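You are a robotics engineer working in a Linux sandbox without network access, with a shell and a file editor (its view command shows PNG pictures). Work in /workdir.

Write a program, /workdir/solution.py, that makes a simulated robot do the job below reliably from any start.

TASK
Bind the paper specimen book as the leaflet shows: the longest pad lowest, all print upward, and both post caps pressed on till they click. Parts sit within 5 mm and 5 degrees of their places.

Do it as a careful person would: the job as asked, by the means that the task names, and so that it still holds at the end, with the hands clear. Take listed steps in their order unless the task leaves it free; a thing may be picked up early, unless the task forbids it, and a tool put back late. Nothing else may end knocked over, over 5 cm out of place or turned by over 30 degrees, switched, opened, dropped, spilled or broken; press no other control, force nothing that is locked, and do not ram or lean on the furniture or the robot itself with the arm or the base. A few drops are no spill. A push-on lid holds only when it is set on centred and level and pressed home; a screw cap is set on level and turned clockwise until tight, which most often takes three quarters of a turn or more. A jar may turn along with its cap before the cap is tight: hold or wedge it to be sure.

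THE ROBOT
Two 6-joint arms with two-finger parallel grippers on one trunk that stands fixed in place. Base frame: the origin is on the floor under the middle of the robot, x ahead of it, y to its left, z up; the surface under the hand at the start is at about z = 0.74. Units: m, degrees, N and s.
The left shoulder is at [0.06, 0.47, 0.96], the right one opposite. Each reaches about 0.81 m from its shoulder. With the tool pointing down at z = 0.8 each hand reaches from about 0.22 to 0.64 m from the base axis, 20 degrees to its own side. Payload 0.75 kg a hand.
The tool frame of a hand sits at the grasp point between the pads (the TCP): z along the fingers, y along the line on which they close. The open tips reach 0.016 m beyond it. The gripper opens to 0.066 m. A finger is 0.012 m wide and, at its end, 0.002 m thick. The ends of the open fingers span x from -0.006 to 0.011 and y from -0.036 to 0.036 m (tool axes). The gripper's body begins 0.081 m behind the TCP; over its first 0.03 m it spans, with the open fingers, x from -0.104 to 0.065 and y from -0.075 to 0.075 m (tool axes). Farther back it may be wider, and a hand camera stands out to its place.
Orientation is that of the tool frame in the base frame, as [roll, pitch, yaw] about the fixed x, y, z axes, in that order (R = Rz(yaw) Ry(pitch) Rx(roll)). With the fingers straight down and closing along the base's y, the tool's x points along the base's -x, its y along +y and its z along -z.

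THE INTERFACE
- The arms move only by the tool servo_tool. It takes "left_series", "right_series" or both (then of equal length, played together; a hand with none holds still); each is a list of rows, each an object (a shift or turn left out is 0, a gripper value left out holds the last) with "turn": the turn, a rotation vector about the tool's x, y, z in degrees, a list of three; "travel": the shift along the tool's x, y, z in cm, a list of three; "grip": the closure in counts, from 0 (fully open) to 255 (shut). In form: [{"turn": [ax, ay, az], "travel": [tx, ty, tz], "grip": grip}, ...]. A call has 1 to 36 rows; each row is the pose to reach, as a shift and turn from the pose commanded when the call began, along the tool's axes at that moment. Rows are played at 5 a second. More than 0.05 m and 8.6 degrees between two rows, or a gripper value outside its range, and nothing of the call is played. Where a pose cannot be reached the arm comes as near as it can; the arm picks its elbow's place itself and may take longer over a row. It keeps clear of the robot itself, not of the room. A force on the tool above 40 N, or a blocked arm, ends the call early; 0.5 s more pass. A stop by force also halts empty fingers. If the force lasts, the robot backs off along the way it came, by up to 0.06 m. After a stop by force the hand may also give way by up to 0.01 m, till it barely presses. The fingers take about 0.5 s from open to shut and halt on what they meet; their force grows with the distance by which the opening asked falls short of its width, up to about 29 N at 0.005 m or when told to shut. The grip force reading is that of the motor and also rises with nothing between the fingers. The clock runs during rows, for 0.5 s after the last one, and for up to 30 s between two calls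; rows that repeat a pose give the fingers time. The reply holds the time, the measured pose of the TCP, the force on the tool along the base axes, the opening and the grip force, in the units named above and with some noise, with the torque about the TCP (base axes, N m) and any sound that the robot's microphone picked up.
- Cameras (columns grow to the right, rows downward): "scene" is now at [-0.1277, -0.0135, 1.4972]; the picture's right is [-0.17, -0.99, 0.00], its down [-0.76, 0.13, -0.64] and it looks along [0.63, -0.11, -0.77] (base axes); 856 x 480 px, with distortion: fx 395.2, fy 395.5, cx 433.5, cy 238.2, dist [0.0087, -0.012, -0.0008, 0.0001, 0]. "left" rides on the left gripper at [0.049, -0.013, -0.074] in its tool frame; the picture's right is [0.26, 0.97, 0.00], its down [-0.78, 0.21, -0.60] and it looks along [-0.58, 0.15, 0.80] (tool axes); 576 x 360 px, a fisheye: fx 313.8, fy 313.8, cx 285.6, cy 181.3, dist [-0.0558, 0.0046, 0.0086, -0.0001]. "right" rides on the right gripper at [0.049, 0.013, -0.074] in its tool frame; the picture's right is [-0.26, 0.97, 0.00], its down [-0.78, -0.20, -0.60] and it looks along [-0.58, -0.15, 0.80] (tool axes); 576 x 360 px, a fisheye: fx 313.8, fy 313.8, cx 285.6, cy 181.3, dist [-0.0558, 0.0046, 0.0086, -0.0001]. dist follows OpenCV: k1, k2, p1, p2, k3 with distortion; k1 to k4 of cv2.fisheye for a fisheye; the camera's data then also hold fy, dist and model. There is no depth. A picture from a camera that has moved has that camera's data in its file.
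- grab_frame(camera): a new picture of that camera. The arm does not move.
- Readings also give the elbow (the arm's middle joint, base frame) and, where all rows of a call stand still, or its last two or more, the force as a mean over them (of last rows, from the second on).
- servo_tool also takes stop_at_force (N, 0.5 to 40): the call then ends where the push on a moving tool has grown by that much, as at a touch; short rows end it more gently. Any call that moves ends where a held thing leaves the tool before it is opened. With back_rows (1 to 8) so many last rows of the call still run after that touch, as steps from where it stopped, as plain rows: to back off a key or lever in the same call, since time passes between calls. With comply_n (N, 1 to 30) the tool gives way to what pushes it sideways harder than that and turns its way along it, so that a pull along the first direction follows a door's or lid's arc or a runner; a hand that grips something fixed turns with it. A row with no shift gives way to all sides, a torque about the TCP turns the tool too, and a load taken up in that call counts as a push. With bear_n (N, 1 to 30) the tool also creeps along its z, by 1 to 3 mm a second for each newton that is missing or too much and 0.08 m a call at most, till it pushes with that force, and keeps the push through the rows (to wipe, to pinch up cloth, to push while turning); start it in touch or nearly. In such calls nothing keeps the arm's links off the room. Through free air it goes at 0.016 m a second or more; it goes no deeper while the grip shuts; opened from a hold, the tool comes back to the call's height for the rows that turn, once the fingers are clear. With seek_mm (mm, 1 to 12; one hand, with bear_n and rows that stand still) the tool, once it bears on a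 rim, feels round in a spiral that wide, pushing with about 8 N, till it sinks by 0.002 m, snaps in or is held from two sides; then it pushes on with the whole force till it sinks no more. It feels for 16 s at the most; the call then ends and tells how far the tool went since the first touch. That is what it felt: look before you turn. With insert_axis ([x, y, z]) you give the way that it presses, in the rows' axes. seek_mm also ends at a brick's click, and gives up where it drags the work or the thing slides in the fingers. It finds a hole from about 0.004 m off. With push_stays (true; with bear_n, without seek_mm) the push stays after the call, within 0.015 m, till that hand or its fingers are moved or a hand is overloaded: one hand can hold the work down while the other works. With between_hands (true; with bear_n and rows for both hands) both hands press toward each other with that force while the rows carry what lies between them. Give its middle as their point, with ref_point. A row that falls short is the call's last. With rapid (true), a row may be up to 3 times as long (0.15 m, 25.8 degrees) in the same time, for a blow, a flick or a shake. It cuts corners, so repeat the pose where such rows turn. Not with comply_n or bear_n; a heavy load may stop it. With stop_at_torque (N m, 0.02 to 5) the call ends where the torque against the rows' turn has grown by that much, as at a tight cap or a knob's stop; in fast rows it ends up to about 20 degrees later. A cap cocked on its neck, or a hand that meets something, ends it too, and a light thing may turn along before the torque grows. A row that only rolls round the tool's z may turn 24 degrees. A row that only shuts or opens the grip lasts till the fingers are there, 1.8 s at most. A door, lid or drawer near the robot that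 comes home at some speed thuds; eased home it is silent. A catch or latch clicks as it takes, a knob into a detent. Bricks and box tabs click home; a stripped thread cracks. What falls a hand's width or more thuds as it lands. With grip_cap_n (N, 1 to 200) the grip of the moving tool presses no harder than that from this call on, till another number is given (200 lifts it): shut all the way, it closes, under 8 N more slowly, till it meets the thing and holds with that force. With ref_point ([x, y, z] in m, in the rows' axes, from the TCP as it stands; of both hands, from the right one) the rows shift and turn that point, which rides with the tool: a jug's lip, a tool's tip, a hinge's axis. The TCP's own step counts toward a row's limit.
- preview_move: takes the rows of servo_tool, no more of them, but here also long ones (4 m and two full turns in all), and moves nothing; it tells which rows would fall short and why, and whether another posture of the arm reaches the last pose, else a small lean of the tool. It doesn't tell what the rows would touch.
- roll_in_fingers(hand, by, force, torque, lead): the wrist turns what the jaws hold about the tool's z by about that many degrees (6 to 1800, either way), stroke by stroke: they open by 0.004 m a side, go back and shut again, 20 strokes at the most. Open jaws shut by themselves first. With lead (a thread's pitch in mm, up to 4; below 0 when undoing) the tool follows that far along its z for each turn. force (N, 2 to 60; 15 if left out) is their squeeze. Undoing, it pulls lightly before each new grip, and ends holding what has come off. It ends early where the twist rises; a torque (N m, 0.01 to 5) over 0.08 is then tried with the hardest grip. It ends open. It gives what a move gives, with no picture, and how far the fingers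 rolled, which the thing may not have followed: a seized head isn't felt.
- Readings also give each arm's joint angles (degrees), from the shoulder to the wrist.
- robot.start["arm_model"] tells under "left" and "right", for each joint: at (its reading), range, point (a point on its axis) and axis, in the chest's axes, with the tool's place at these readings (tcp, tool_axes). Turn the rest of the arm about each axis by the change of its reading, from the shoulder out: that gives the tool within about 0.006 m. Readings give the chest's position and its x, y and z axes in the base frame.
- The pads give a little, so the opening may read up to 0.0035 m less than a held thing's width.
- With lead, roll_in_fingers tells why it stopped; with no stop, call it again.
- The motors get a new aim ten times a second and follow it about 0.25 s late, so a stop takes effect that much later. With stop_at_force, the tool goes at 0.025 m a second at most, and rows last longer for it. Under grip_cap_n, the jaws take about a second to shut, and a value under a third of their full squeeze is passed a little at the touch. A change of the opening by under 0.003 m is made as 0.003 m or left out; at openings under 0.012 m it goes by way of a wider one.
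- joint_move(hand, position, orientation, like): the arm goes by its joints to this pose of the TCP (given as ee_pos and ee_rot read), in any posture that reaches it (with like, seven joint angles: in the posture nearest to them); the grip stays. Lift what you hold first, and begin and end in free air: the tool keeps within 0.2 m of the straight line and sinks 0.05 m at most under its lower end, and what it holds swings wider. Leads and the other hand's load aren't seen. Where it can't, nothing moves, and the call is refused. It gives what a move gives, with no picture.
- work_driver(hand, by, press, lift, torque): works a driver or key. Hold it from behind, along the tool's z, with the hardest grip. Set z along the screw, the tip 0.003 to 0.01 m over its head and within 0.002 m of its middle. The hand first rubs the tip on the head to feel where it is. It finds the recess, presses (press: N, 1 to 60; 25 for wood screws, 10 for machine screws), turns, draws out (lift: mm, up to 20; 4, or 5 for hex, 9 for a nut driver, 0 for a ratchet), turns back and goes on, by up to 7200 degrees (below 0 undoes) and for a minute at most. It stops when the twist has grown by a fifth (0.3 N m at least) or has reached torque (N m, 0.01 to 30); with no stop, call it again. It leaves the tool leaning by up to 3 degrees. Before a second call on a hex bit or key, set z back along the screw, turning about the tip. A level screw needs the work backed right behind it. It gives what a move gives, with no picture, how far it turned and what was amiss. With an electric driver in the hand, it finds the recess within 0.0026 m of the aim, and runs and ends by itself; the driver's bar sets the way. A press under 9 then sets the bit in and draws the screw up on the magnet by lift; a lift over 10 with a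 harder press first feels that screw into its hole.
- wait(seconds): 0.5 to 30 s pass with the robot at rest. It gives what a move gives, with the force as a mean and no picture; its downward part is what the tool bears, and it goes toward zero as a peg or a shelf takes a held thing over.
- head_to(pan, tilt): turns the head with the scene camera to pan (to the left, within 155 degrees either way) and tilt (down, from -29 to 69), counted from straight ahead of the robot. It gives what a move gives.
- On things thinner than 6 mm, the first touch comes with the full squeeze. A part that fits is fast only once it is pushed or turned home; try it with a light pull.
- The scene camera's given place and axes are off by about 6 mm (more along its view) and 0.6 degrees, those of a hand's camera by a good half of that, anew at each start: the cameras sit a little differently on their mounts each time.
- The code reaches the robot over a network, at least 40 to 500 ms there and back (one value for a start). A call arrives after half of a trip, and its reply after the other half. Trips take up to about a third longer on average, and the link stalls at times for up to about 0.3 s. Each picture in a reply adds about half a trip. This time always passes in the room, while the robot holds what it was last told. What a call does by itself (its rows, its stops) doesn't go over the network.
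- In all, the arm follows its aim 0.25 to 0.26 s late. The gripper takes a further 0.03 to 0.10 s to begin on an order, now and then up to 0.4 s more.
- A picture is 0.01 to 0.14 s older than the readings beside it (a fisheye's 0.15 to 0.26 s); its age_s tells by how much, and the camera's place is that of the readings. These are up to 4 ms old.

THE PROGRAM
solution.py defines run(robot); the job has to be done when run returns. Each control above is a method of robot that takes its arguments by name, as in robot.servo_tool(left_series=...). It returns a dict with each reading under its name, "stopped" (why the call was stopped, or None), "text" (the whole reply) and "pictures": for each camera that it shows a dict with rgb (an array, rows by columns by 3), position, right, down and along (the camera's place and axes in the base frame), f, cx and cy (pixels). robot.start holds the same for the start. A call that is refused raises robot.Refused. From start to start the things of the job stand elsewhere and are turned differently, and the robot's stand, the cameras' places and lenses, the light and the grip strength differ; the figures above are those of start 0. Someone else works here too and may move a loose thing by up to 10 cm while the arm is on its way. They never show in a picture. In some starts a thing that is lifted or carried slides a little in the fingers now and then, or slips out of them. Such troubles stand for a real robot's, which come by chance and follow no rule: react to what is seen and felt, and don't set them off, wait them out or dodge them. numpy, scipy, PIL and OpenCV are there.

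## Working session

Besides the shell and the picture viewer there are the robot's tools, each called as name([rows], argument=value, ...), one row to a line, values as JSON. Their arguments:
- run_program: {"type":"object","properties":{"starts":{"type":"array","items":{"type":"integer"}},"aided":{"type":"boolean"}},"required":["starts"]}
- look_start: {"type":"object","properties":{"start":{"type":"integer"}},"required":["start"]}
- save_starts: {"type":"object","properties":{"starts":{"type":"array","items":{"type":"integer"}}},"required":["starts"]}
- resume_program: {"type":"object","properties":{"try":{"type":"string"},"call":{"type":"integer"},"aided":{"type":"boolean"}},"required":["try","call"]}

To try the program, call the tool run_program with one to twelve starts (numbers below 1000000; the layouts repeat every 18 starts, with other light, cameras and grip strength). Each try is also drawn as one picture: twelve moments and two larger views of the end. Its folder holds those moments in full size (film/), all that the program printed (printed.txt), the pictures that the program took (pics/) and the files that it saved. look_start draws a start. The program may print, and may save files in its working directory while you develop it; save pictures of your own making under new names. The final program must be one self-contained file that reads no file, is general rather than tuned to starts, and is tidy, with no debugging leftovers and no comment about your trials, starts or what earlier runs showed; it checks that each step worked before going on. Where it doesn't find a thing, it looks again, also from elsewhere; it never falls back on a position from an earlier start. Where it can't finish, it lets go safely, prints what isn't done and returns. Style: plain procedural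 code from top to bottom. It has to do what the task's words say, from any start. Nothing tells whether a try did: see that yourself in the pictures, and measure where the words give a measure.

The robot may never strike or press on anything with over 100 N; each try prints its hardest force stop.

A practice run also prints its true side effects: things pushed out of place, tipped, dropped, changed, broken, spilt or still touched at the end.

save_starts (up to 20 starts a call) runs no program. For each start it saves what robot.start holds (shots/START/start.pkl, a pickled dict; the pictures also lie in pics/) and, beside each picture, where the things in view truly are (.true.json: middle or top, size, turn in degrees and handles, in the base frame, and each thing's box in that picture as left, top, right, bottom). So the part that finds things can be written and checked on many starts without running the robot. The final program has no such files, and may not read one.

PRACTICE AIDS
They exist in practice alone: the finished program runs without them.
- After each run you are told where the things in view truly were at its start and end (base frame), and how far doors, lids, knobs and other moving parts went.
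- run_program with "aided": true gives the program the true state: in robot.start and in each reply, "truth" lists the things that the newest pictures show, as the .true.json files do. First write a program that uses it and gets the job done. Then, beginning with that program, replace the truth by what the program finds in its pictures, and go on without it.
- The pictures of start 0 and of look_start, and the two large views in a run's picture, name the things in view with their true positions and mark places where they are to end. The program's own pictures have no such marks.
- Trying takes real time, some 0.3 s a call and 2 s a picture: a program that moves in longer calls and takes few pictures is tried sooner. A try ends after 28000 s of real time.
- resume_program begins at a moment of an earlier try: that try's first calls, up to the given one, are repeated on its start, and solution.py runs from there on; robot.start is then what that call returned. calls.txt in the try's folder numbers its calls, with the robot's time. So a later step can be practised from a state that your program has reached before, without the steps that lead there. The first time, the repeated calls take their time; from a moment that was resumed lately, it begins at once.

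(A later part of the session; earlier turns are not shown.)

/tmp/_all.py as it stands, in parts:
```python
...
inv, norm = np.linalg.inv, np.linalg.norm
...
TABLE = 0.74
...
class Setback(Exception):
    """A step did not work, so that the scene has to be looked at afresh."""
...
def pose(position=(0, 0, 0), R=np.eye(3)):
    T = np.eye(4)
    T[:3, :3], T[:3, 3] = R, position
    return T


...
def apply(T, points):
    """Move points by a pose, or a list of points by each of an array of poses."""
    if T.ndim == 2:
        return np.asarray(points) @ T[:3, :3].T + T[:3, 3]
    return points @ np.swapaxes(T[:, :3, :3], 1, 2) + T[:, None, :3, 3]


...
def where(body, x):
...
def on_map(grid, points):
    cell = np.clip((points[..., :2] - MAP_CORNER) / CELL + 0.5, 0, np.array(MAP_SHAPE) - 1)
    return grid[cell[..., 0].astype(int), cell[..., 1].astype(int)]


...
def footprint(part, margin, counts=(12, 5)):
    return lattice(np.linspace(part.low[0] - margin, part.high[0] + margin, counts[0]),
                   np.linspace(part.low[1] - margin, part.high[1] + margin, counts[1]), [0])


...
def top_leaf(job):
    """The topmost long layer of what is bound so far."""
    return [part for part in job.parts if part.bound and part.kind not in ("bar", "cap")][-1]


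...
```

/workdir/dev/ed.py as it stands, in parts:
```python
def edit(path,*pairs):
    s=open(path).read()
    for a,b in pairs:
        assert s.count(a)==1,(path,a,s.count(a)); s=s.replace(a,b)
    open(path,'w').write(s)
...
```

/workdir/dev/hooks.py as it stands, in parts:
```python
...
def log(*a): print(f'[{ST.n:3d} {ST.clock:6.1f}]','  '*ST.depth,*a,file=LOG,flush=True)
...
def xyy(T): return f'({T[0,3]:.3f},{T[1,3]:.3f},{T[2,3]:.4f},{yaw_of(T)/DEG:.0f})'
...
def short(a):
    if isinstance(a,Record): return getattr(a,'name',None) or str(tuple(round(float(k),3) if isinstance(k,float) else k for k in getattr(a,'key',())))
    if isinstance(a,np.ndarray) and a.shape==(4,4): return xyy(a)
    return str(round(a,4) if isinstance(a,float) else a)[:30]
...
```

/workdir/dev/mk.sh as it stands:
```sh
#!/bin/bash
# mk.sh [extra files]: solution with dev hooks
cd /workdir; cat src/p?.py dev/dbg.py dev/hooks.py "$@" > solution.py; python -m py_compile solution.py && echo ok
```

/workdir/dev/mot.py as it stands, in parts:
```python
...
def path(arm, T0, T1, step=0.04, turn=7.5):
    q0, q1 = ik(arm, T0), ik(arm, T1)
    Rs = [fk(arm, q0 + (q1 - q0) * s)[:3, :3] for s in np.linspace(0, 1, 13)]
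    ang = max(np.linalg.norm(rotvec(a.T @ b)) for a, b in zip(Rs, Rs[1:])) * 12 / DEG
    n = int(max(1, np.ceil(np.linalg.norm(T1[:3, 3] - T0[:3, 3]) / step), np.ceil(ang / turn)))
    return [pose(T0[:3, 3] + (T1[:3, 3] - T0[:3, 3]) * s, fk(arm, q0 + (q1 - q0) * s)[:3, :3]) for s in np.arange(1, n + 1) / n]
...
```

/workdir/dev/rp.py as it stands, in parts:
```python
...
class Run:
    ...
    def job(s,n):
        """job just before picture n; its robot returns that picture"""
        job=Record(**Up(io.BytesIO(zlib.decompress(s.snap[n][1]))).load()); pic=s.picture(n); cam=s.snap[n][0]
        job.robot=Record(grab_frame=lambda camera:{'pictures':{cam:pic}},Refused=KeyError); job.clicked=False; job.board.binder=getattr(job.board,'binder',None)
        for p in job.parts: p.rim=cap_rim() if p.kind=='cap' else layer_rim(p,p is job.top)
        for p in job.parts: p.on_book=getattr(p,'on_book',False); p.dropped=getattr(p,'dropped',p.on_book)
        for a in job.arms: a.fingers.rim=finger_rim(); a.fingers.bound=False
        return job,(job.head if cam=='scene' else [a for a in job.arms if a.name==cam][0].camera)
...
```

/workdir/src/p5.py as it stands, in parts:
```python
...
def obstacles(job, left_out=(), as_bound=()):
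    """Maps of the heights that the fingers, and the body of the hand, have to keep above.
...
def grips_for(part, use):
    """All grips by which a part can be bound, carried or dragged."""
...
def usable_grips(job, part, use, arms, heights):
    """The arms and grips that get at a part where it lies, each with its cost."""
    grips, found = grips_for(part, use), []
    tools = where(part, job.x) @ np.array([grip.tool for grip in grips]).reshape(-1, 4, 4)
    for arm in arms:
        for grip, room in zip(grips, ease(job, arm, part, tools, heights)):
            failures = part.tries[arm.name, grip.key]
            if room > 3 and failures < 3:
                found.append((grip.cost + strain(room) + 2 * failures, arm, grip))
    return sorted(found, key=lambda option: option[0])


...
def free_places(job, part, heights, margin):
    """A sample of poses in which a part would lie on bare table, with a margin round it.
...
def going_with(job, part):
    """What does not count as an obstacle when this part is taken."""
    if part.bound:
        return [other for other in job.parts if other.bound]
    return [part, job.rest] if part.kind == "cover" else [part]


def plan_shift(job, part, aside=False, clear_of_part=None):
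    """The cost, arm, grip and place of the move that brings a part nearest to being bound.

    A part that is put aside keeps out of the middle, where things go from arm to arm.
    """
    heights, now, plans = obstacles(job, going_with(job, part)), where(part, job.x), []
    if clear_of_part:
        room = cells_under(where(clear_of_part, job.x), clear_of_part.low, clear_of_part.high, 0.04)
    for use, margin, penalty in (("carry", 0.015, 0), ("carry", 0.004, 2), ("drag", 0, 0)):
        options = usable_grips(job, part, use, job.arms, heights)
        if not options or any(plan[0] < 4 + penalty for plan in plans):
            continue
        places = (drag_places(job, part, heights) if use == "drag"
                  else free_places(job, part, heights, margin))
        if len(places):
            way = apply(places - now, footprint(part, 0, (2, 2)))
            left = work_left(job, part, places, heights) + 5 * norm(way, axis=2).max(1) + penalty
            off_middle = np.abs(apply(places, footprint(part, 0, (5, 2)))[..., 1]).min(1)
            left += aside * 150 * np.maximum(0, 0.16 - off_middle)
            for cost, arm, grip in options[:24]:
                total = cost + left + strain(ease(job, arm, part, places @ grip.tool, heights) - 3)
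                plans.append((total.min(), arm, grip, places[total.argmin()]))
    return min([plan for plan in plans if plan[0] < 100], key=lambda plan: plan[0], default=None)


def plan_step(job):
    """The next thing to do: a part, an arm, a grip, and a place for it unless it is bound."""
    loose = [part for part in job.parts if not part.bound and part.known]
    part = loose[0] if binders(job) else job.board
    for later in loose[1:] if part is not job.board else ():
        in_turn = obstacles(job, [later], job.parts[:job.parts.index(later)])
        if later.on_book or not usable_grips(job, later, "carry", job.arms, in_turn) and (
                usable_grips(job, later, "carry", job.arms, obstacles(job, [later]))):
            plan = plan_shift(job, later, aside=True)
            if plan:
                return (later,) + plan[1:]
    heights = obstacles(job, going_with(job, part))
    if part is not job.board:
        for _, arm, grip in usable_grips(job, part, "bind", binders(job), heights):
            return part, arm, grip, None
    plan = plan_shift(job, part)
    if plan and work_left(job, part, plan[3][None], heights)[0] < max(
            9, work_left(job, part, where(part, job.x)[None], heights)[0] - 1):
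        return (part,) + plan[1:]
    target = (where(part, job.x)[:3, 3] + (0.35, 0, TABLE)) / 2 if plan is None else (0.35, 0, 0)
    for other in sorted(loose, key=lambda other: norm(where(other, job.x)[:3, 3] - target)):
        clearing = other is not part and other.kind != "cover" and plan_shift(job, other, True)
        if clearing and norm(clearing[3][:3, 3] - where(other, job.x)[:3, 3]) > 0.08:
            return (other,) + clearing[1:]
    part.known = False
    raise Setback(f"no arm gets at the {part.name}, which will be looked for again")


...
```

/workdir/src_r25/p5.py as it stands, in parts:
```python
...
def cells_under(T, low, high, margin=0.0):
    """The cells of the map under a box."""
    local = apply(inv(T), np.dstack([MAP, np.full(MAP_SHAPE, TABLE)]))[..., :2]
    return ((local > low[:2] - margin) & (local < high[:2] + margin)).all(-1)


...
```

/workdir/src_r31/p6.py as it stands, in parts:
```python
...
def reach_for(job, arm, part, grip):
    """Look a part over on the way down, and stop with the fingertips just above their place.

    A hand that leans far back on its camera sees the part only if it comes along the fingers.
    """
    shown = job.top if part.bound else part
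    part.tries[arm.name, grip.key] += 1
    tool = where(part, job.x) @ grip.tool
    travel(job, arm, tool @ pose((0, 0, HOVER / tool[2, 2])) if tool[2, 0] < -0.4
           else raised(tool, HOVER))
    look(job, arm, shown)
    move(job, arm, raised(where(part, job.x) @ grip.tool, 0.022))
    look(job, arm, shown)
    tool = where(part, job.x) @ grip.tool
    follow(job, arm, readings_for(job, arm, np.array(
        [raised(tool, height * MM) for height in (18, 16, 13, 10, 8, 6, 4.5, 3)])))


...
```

```bash
cd /workdir; export OMP_NUM_THREADS=1 OPENBLAS_NUM_THREADS=1; python - <<'E'
import sys; sys.path.insert(0,'dev')
from ed import edit
edit('src/p5.py',
('''def plan_shift(job, part, aside=False, clear_of_part=None):
    """The cost, arm, grip and place of the move that brings a part nearest to being bound.

    A part that is put aside keeps out of the middle, where things go from arm to arm.
    """
    heights, now, plans = obstacles(job, going_with(job, part)), where(part, job.x), []
    if clear_of_part:
        room = cells_under(where(clear_of_part, job.x), clear_of_part.low, clear_of_part.high, 0.04)
''','''def plan_shift(job, part, aside=False, shunned=None):
    """The cost, arm, grip and place of the move that brings a part nearest to being bound.

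    A part that is put aside keeps out of the middle, where things go from arm to arm.
    It also keeps off the shunned cells of the map.
    """
    heights, now, plans = obstacles(job, going_with(job, part)), where(part, job.x), []
'''),
('''                  else free_places(job, part, heights, margin))
''','''                  else free_places(job, part, heights, margin))
        if shunned is not None:
            places = places[~on_map(shunned, apply(places, footprint(part, 0))).any(1)]
'''),
('''    """The arms and grips that get at a part where it lies, each with its cost."""
    grips, found = grips_for(part, use), []
''','''    """The arms and grips that get at a part where it lies, each with its cost."""
    if use == "drag" and part.bound and part is not job.top:
        return []
    grips, found = grips_for(part, use), []
'''),
('''    target = (where(part, job.x)[:3, 3] + (0.35, 0, TABLE)) / 2 if plan is None else (0.35, 0, 0)
    for other in sorted(loose, key=lambda other: norm(where(other, job.x)[:3, 3] - target)):
        clearing = other is not part and other.kind != "cover" and plan_shift(job, other, True)
        if clearing and norm(clearing[3][:3, 3] - where(other, job.x)[:3, 3]) > 0.08:
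            return (other,) + clearing[1:]
    part.known = False
    raise Setback(f"no arm gets at the {part.name}, which will be looked for again")
''','''    return plan_clearing(job, part, loose, hemmed_in=plan is None)
'''),
('''def plan_step(job):
''','''def plan_clearing(job, part, loose, hemmed_in):
    """Make room round a part, or else in the middle. The book itself is moved last."""
    T = where(part, job.x)
    target = (T[:3, 3] + (0.35, 0, TABLE)) / 2 if hemmed_in else (0.35, 0, 0)
    for other in sorted(loose, key=lambda other: norm(where(other, job.x)[:3, 3] - target)):
        plan = other is not part and other.kind != "cover" and plan_shift(job, other, aside=True)
        if plan and norm(plan[3][:3, 3] - where(other, job.x)[:3, 3]) > 0.08:
            return (other,) + plan[1:]
    without_book = obstacles(job, going_with(job, part) + going_with(job, job.board))
    if hemmed_in and not part.bound and usable_grips(job, part, "carry", job.arms, without_book):
        plan = plan_shift(job, job.board, shunned=cells_under(T, part.low, part.high, 0.05))
        if plan:
            return (job.board,) + plan[1:]
    part.known = False
    raise Setback(f"no arm gets at the {part.name}, which will be looked for again")


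def plan_step(job):
'''))
E
time python dev/fuzzcap.py 0 3 9 11 22 29 36 39 47 50 51 53 55 58 64 81 84 90 88
```

```text
((9, '23:109', [107.0, 63.0], 26, [0.552, 0.109]), 'ok', [('second cap', 'left', 'carry', (180, -18)), ('back board', 'left', 'carry', (180, 0)), ('first cap', 'left', 'carry', (270, -18)), ('first cap', 'left', 'bind', (270, 0))])
((3, '23:103', [148.0, 40.0], 3, [0.534, 0.093]), 'ok', [('second cap', 'right', 'carry', (90, 47)), ('back board', 'left', 'carry', (180, 0)), ('first cap', 'left', 'carry', (270, -18)), ('first cap', 'left', 'bind', (270, 0))])
((11, '23:111', [106.0, 42.0], 5, [0.52, 0.197]), 'ok', [('second cap', 'left', 'carry', (30, 0)), ('back board', 'left', 'carry', (0, 0)), ('first cap', 'left', 'bind', (180, 0))])
((22, '23:105', [-1.0, -49.0], 12, [0.382, 0.26]), 'STUCK', [('second cap', 'left', 'carry', (150, -18))])
((29, '25:112', [89.0, 39.0], 2, [0.457, -0.217]), 'ok', [('second cap', 'right', 'carry', (180, 0)), ('back board', 'right', 'carry', (0, 0)), ('first cap', 'right', 'bind', (30, 0))])
((36, '23:102', [168.0, 43.0], 6, [0.611, 0.122]), 'ok', [('back board', 'left', 'carry', (180, 0)), ('first cap', 'left', 'carry', (210, -18)), ('first cap', 'left', 'bind', (210, 0))])
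((39, '23:105', [9.0, -53.0], 16, [0.379, 0.25]), 'STUCK', [('second cap', 'left', 'carry', (150, -18))])
((47, '25:113', [78.0, -60.0], 23, [0.592, -0.204]), 'ok', [('back board', 'right', 'carry', (180, 0)), ('first cap', 'right', 'carry', (90, -18)), ('first cap', 'right', 'bind', (300, 0))])
((50, '25:116', [-45.0, 3.0], 24, [0.454, -0.332]), 'ok', [('back board', 'right', 'carry', (180, 0)), ('first cap', 'right', 'carry', (270, -35)), ('first cap', 'right', 'bind', (0, 0))])
((53, '23:102', [50.0, 38.0], 1, [0.594, 0.239]), 'ok', [('back board', 'left', 'carry', (180, 0)), ('first cap', 'left', 'bind', (270, 0))])
((51, '23:100', [34.0, -65.0], 28, [0.371, 0.207]), 'ok', [('second cap', 'left', 'carry', (120, -18)), ('back board', 'left', 'carry', (180, 0)), ('first cap', 'left', 'bind', (0, 0))])
((58, '23:107', [-31.0, -15.0], 10, [0.608, 0.413]), 'ok', [('second cap', 'right', 'carry', (0, 47)), ('back board', 'left', 'carry', (180, 0)), ('first cap', 'left', 'bind', (90, 0))])
((55, '23:104', [-46.0, -17.0], 25, [0.322, 0.234]), 'ok', [('second cap', 'right', 'carry', (300, -18)), ('back board', 'left', 'carry', (0, 0)), ('first cap', 'left', 'bind', (330, 0))])
((64, '25:113', [-6.0, -65.0], 28, [0.609, -0.286]), 'ok', [('back board', 'right', 'carry', (180, 0)), ('first cap', 'right', 'carry', (90, -18)), ('first cap', 'right', 'bind', (90, 0))])
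((81, '25:113', [172.0, -51.0], 14, [0.571, -0.112]), 'ok', [('back board', 'right', 'carry', (180, 0)), ('first cap', 'right', 'carry', (90, -18)), ('first cap', 'right', 'bind', (90, 0))])
((84, '25:116', [-43.0, 15.0], 22, [0.442, -0.331]), 'STUCK', [])
((90, '23:105', [89.0, -49.0], 12, [0.389, 0.17]), 'ok', [('second cap', 'left', 'carry', (90, -18)), ('back board', 'left', 'carry', (180, 0)), ('first cap', 'left', 'bind', (30, 0))])
((88, '23:103', [125.0, 44.0], 7, [0.535, 0.117]), 'ok', [('second cap', 'right', 'carry', (0, 47)), ('back board', 'left', 'carry', (180, 0)), ('first cap', 'left', 'bind', (210, 0))])
Counter({'ok': 15, 'STUCK': 3})
real	1m26.585s
user	2m29.457s
sys	0m14.471s
```

```bash
cd /workdir; cat > dev/bookmove.py <<'E'

# dev test: carry the stacked book after the blue pad and after the bar
_ps=plan_step
def plan_step(job):
    if job.top.name in ('blue pad','spine bar') and not getattr(job.top,'did',0):
        job.top.did=1; B=where(job.board,job.x)
        plan=plan_shift(job,job.board,shunned=cells_under(B@pose((.08,.04*np.random.default_rng().choice([-1,1]),0)),job.parts[-1].low,job.parts[-1].high,0.04))
        log('BOOKMOVE',plan and [short(v) for v in plan]); print('BOOKMOVE',xyy(B),plan and [short(v) for v in plan])
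        if plan: return (job.board,)+plan[1:]
    return _ps(job)
E
dev/mk.sh dev/bookmove.py
```

```text
ok
```

run_program(starts=[3,8,11,14], aided=true)

```text
start 3: the program ran to its end; ended at 762 s after 357 calls; force stops 0; side effects: none; picture: runs/033_start3/film.png
truly, at the start (base frame, m): back board middle [0.484, 0.207, 0.775], turned -90.0 degrees; green paper pad middle [0.348, -0.09, 0.744], turned -112.0 degrees; pink paper pad middle [0.429, 0.471, 0.744], turned -89.0 degrees; blue paper pad middle [0.469, 0.002, 0.744], turned 100.0 degrees; yellow paper pad middle [0.554, 0.487, 0.744], turned -85.0 degrees; orange paper pad middle [0.325, 0.508, 0.744], turned -55.0 degrees; white paper pad middle [0.334, 0.109, 0.744], turned 93.0 degrees; front cover middle [0.32, 0.28, 0.753], turned -77.0 degrees; spine bar middle [0.529, -0.166, 0.744], turned -157.0 degrees; post cap middle [0.556, 0.232, 0.746], turned 90.0 degrees; post cap middle [0.389, 0.193, 0.746], turned -7.0 degrees
truly, at the end (base frame, m): back board middle [0.452, 0.084, 0.775], turned -50.0 degrees; green paper pad middle [0.451, 0.086, 0.748], turned -50.0 degrees; pink paper pad middle [0.446, 0.093, 0.756], turned -50.0 degrees; blue paper pad middle [0.439, 0.101, 0.764], turned -50.0 degrees; yellow paper pad middle [0.434, 0.109, 0.772], turned -49.0 degrees; orange paper pad middle [0.427, 0.116, 0.78], turned -49.0 degrees; white paper pad middle [0.421, 0.123, 0.788], turned -49.0 degrees; front cover middle [0.415, 0.13, 0.793], turned -49.0 degrees; spine bar middle [0.394, 0.153, 0.799], turned -49.0 degrees; post cap middle [0.408, 0.164, 0.81], turned -167.0 degrees; post cap middle [0.382, 0.143, 0.81], turned -167.0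 degrees; cover rest middle [0.32, 0.28, 0.746], turned -77.0 degrees
Setback: the left arm was stopped: stopped in row 4 (left hand): the held thing left the tool; the commanded pose is now the measured one
BOOKMOVE (0.480,0.295,0.7403,-89) ['3.4201', 'left', "('carry', 0.09, 0, 0)", '(0.420,0.158,0.7400,-59)']
BOOKMOVE (0.415,0.162,0.7402,-58) ['3.2287', 'left', "('carry', 0.09, 0, 0)", '(0.322,0.089,0.7400,-49)']
Setback: the spine bar is not where it was
The book is bound.

start 8: the program ran to its end; ended at 888 s after 433 calls; force stops 0; side effects: none; picture: runs/033_start8/film.png
truly, at the start (base frame, m): back board middle [0.465, -0.196, 0.775], turned 94.0 degrees; green paper pad middle [0.279, -0.462, 0.744], turned 95.0 degrees; pink paper pad middle [0.325, 0.004, 0.744], turned -170.0 degrees; blue paper pad middle [0.537, -0.464, 0.744], turned 71.0 degrees; yellow paper pad middle [0.525, 0.118, 0.744], turned 165.0 degrees; orange paper pad middle [0.339, 0.162, 0.744], turned 77.0 degrees; white paper pad middle [0.415, -0.456, 0.744], turned -94.0 degrees; front cover middle [0.337, -0.243, 0.753], turned -93.0 degrees; spine bar middle [0.25, -0.211, 0.744], turned -77.0 degrees; post cap middle [0.293, -0.147, 0.746], turned 103.0 degrees; post cap middle [0.449, -0.333, 0.746], turned -159.0 degrees
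truly, at the end (base frame, m): back board middle [0.541, -0.29, 0.775], turned 89.0 degrees; green paper pad middle [0.541, -0.292, 0.748], turned 89.0 degrees; pink paper pad middle [0.54, -0.302, 0.756], turned 89.0 degrees; blue paper pad middle [0.539, -0.311, 0.764], turned 90.0 degrees; yellow paper pad middle [0.54, -0.321, 0.772], turned 89.0 degrees; orange paper pad middle [0.539, -0.33, 0.78], turned 89.0 degrees; white paper pad middle [0.54, -0.339, 0.788], turned 89.0 degrees; front cover middle [0.54, -0.349, 0.793], turned 89.0 degrees; spine bar middle [0.539, -0.38, 0.799], turned -91.0 degrees; post cap middle [0.556, -0.381, 0.81], turned 127.0 degrees; post cap middle [0.522, -0.38, 0.81], turned -98.0 degrees; orange tier card middle [0.376, 0.805, 0.793], turned -90.0 degrees; yellow tier card middle [0.328, 0.805, 0.781], turned -90.0 degrees; red tier card middle [0.424, 0.805, 0.804], turned -90.0 degrees; header card middle [0.472, 0.805, 0.818], turned -90.0 degrees; grooved card holder middle [0.4, 0.805, 0.753], turned -90.0 degrees
BOOKMOVE (0.458,-0.283,0.7401,94) ['3.1281', 'right', "('carry', 0.09, 180, 0)", '(0.418,-0.136,0.7400,108)']
Setback: the orange pad is not where it was
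BOOKMOVE (0.414,-0.140,0.7404,105) ['3.8059', 'right', "('carry', 0.09, 180, 0)", '(0.536,-0.377,0.7400,90)']
The book is bound.

start 11: the program ran to its end; ended at 838 s after 412 calls; force stops 0; side effects: none; picture: runs/033_start11/film.png
truly, at the start (base frame, m): back board middle [0.481, 0.158, 0.775], turned -97.0 degrees; green paper pad middle [0.305, -0.169, 0.744], turned 95.0 degrees; pink paper pad middle [0.443, 0.387, 0.744], turned -103.0 degrees; blue paper pad middle [0.523, -0.081, 0.744], turned -91.0 degrees; yellow paper pad middle [0.591, 0.41, 0.744], turned -119.0 degrees; orange paper pad middle [0.342, 0.403, 0.744], turned -92.0 degrees; white paper pad middle [0.511, -0.243, 0.744], turned 76.0 degrees; front cover middle [0.387, 0.23, 0.753], turned -82.0 degrees; spine bar middle [0.342, 0.098, 0.744], turned 123.0 degrees; post cap middle [0.326, 0.241, 0.746], turned -2.0 degrees; post cap middle [0.409, 0.089, 0.746], turned 57.0 degrees; specimen book leaflet middle [0.731, 0.106, 0.873], turned -89.0 degrees
truly, at the end (base frame, m): back board middle [0.498, 0.129, 0.775], turned -80.0 degrees; green paper pad middle [0.498, 0.131, 0.748], turned -80.0 degrees; pink paper pad middle [0.497, 0.141, 0.756], turned -79.0 degrees; blue paper pad middle [0.495, 0.15, 0.764], turned -80.0 degrees; yellow paper pad middle [0.493, 0.159, 0.772], turned -79.0 degrees; orange paper pad middle [0.491, 0.169, 0.78], turned -79.0 degrees; white paper pad middle [0.489, 0.178, 0.788], turned -79.0 degrees; front cover middle [0.488, 0.187, 0.793], turned -79.0 degrees; spine bar middle [0.482, 0.218, 0.799], turned 101.0 degrees; post cap middle [0.499, 0.221, 0.81], turned -44.0 degrees; post cap middle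 [0.465, 0.215, 0.81], turned 142.0 degrees
BOOKMOVE (0.486,0.250,0.7401,-96) ['3.7366', 'left', "('carry', 0.09, 180, 0)", '(0.473,0.422,0.7400,-87)']
BOOKMOVE (0.470,0.426,0.7401,-87) ['3.5991', 'left', "('carry', 0.09, 180, 0)", '(0.483,0.215,0.7400,-80)']
The book is bound.

start 14: the program ran to its end; ended at 805 s after 400 calls; force stops 0; side effects: none; picture: runs/033_start14/film.png
truly, at the start (base frame, m): back board middle [0.463, 0.232, 0.775], turned -9.0 degrees; green paper pad middle [0.389, -0.227, 0.744], turned 37.0 degrees; pink paper pad middle [0.394, 0.401, 0.744], turned -94.0 degrees; blue paper pad middle [0.335, 0.011, 0.744], turned -166.0 degrees; yellow paper pad middle [0.512, 0.418, 0.744], turned 103.0 degrees; orange paper pad middle [0.271, 0.48, 0.744], turned -27.0 degrees; white paper pad middle [0.504, 0.094, 0.744], turned -71.0 degrees; front cover middle [0.303, 0.294, 0.753], turned -82.0 degrees; spine bar middle [0.331, 0.12, 0.744], turned 55.0 degrees; post cap middle [0.407, 0.091, 0.746], turned 50.0 degrees; post cap middle [0.449, -0.095, 0.746], turned -173.0 degrees
truly, at the end (base frame, m): back board middle [0.386, 0.03, 0.775], turned -22.0 degrees; green paper pad middle [0.384, 0.031, 0.748], turned -22.0 degrees; pink paper pad middle [0.375, 0.035, 0.756], turned -22.0 degrees; blue paper pad middle [0.366, 0.038, 0.764], turned -22.0 degrees; yellow paper pad middle [0.357, 0.042, 0.772], turned -22.0 degrees; orange paper pad middle [0.348, 0.045, 0.78], turned -22.0 degrees; white paper pad middle [0.34, 0.049, 0.788], turned -21.0 degrees; front cover middle [0.331, 0.052, 0.793], turned -22.0 degrees; spine bar middle [0.302, 0.064, 0.799], turned -22.0 degrees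; post cap middle [0.308, 0.08, 0.81], turned -39.0 degrees; post cap middle [0.296, 0.048, 0.81], turned 110.0 degrees; cover rest middle [0.303, 0.294, 0.746], turned -82.0 degrees
BOOKMOVE (0.367,0.244,0.7405,-10) ['3.6265', 'left', "('carry', 0.09, 0, 0)", '(0.300,0.051,0.7400,-21)']
BOOKMOVE (0.298,0.056,0.7404,-21) ['3.4917', 'left', "('carry', 0.09, 0, 0)", '(0.403,0.187,0.7400,-34)']
Setback: the spine bar is not where it was
The book is bound.
```

```bash
cd /workdir; for s in 3 14 8; do echo == $s; grep -B7 -A7 "SETBACK.*not where" runs/033_start$s/log.txt | cut -c1-190; done
```

```text
== 3
[287  618.8]  survey
[288  618.8]    found back[-1.3 -2.   0.2] yaw0 first[-6.9 -4.   0. ] yaw-2 secon[-5.9 -3.5  0. ] yaw-91
[288  618.8]  BOOKMOVE ['3.2287', 'left', "('carry', 0.09, 0, 0)", '(0.322,0.089,0.7400,-49)']
[288  618.8]  take left back board ('carry', 0.09, 0, 0)
[288  618.8]    reach_for left back board ('carry', 0.09, 0, 0)
[291  626.0]      match_anew () spine bar
[291  626.0]      look finge:9/./././. *spine:-- *spine:-- *spine:-- *spine:-- *spine:-- *spine:--  err[-1.  -1.6 -0.2] yaw0 ttilt0
[291  626.0]      SETBACK the spine bar is not where it was
[291  626.0]  recover left
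[291  626.0]    set_opening left 0.066
[292  628.1]      opening 0.0661 0.0
[294  631.5]  recover right
[295  635.9]  survey
[296  635.9]    found back[-1.  -4.9  0. ] yaw-2 first[-6.9 -4.   0. ] yaw-2 secon[-5.9 -3.5  0. ] yaw-91
[296  635.9]  plan_step
== 14
[285  577.6]  survey
[286  577.6]    found back[-6.1 -3.7  0.4] yaw-0 first[-11.9   0.6   0. ] yaw172 secon[-7.8 -4.1  0. ] yaw-43
[286  577.6]  BOOKMOVE ['3.4917', 'left', "('carry', 0.09, 0, 0)", '(0.403,0.187,0.7400,-34)']
[286  577.6]  take left back board ('carry', 0.09, 0, 0)
[286  577.6]    reach_for left back board ('carry', 0.09, 0, 0)
[289  585.5]      match_anew () spine bar
[289  585.5]      look finge:9/./././. *spine:-- *spine:-- *spine:-- *spine:-- *spine:-- *spine:--  err[-5.8 -3.8 -0. ] yaw-0 ttilt0
[289  585.5]      SETBACK the spine bar is not where it was
[289  585.5]  recover left
[289  585.5]    set_opening left 0.066
[290  587.3]      opening 0.066 0.0
[292  590.5]  recover right
[293  595.4]  survey
[294  595.4]    found back[-4.2 -4.6  0. ] yaw-3 first[-11.9   0.6   0. ] yaw172 secon[-7.8 -4.1  0. ] yaw-43
[294  595.4]  plan_step
== 8
[195  411.3]  plan_step
[195  411.3]    PLAN orange pad right ('bind', 0.006, 0, 0) None
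[195  411.3]  take right orange pad ('bind', 0.006, 0, 0)
[195  411.3]    reach_for right orange pad ('bind', 0.006, 0, 0)
[198  418.5]      look finge:9/./././. *orang:9/9/9/9/. yello:9/./9/./. blue:9/./././.  err[-7.6  1.6 -0. ] yaw-0 ttilt0
[200  420.8]      match_anew () orange pad
[200  420.8]      look finge:9/./././. *orang:-- *orang:-- *orang:-- *orang:-- *orang:-- *orang:-- *orang:-- *orang:--  err[ 10.4 -83.4  -0. ] yaw1 ttilt0
[200  420.8]      SETBACK the orange pad is not where it was
[200  420.8]  recover left
[200  420.8]  recover right
[200  420.8]    set_opening right 0.066
[201  423.2]      opening 0.066 0.0
[204  430.9]  survey
[205  430.9]    found back[-7.2  0.8  0.2] yaw0 orang[-8.3 -0.8  0. ] yaw1 white[-6.7  1.3 -0. ] yaw1 front[-8.7  1.6 -1.1] yaw0 spine[-7.6  1.  -0.2] yaw0 first[-10.3   0.1   0. ] yaw-99 se
[205  430.9]  plan_step
```

```bash
cd /workdir; python - <<'E'
import sys; sys.path.insert(0,'dev')
from ed import edit
edit('src/p6.py',("shown = job.top if part.bound else part","shown = top_leaf(job) if part.bound else part"))
E
awk 'length>100' src/p?.py; dev/mk.sh
```

```text
ok
```

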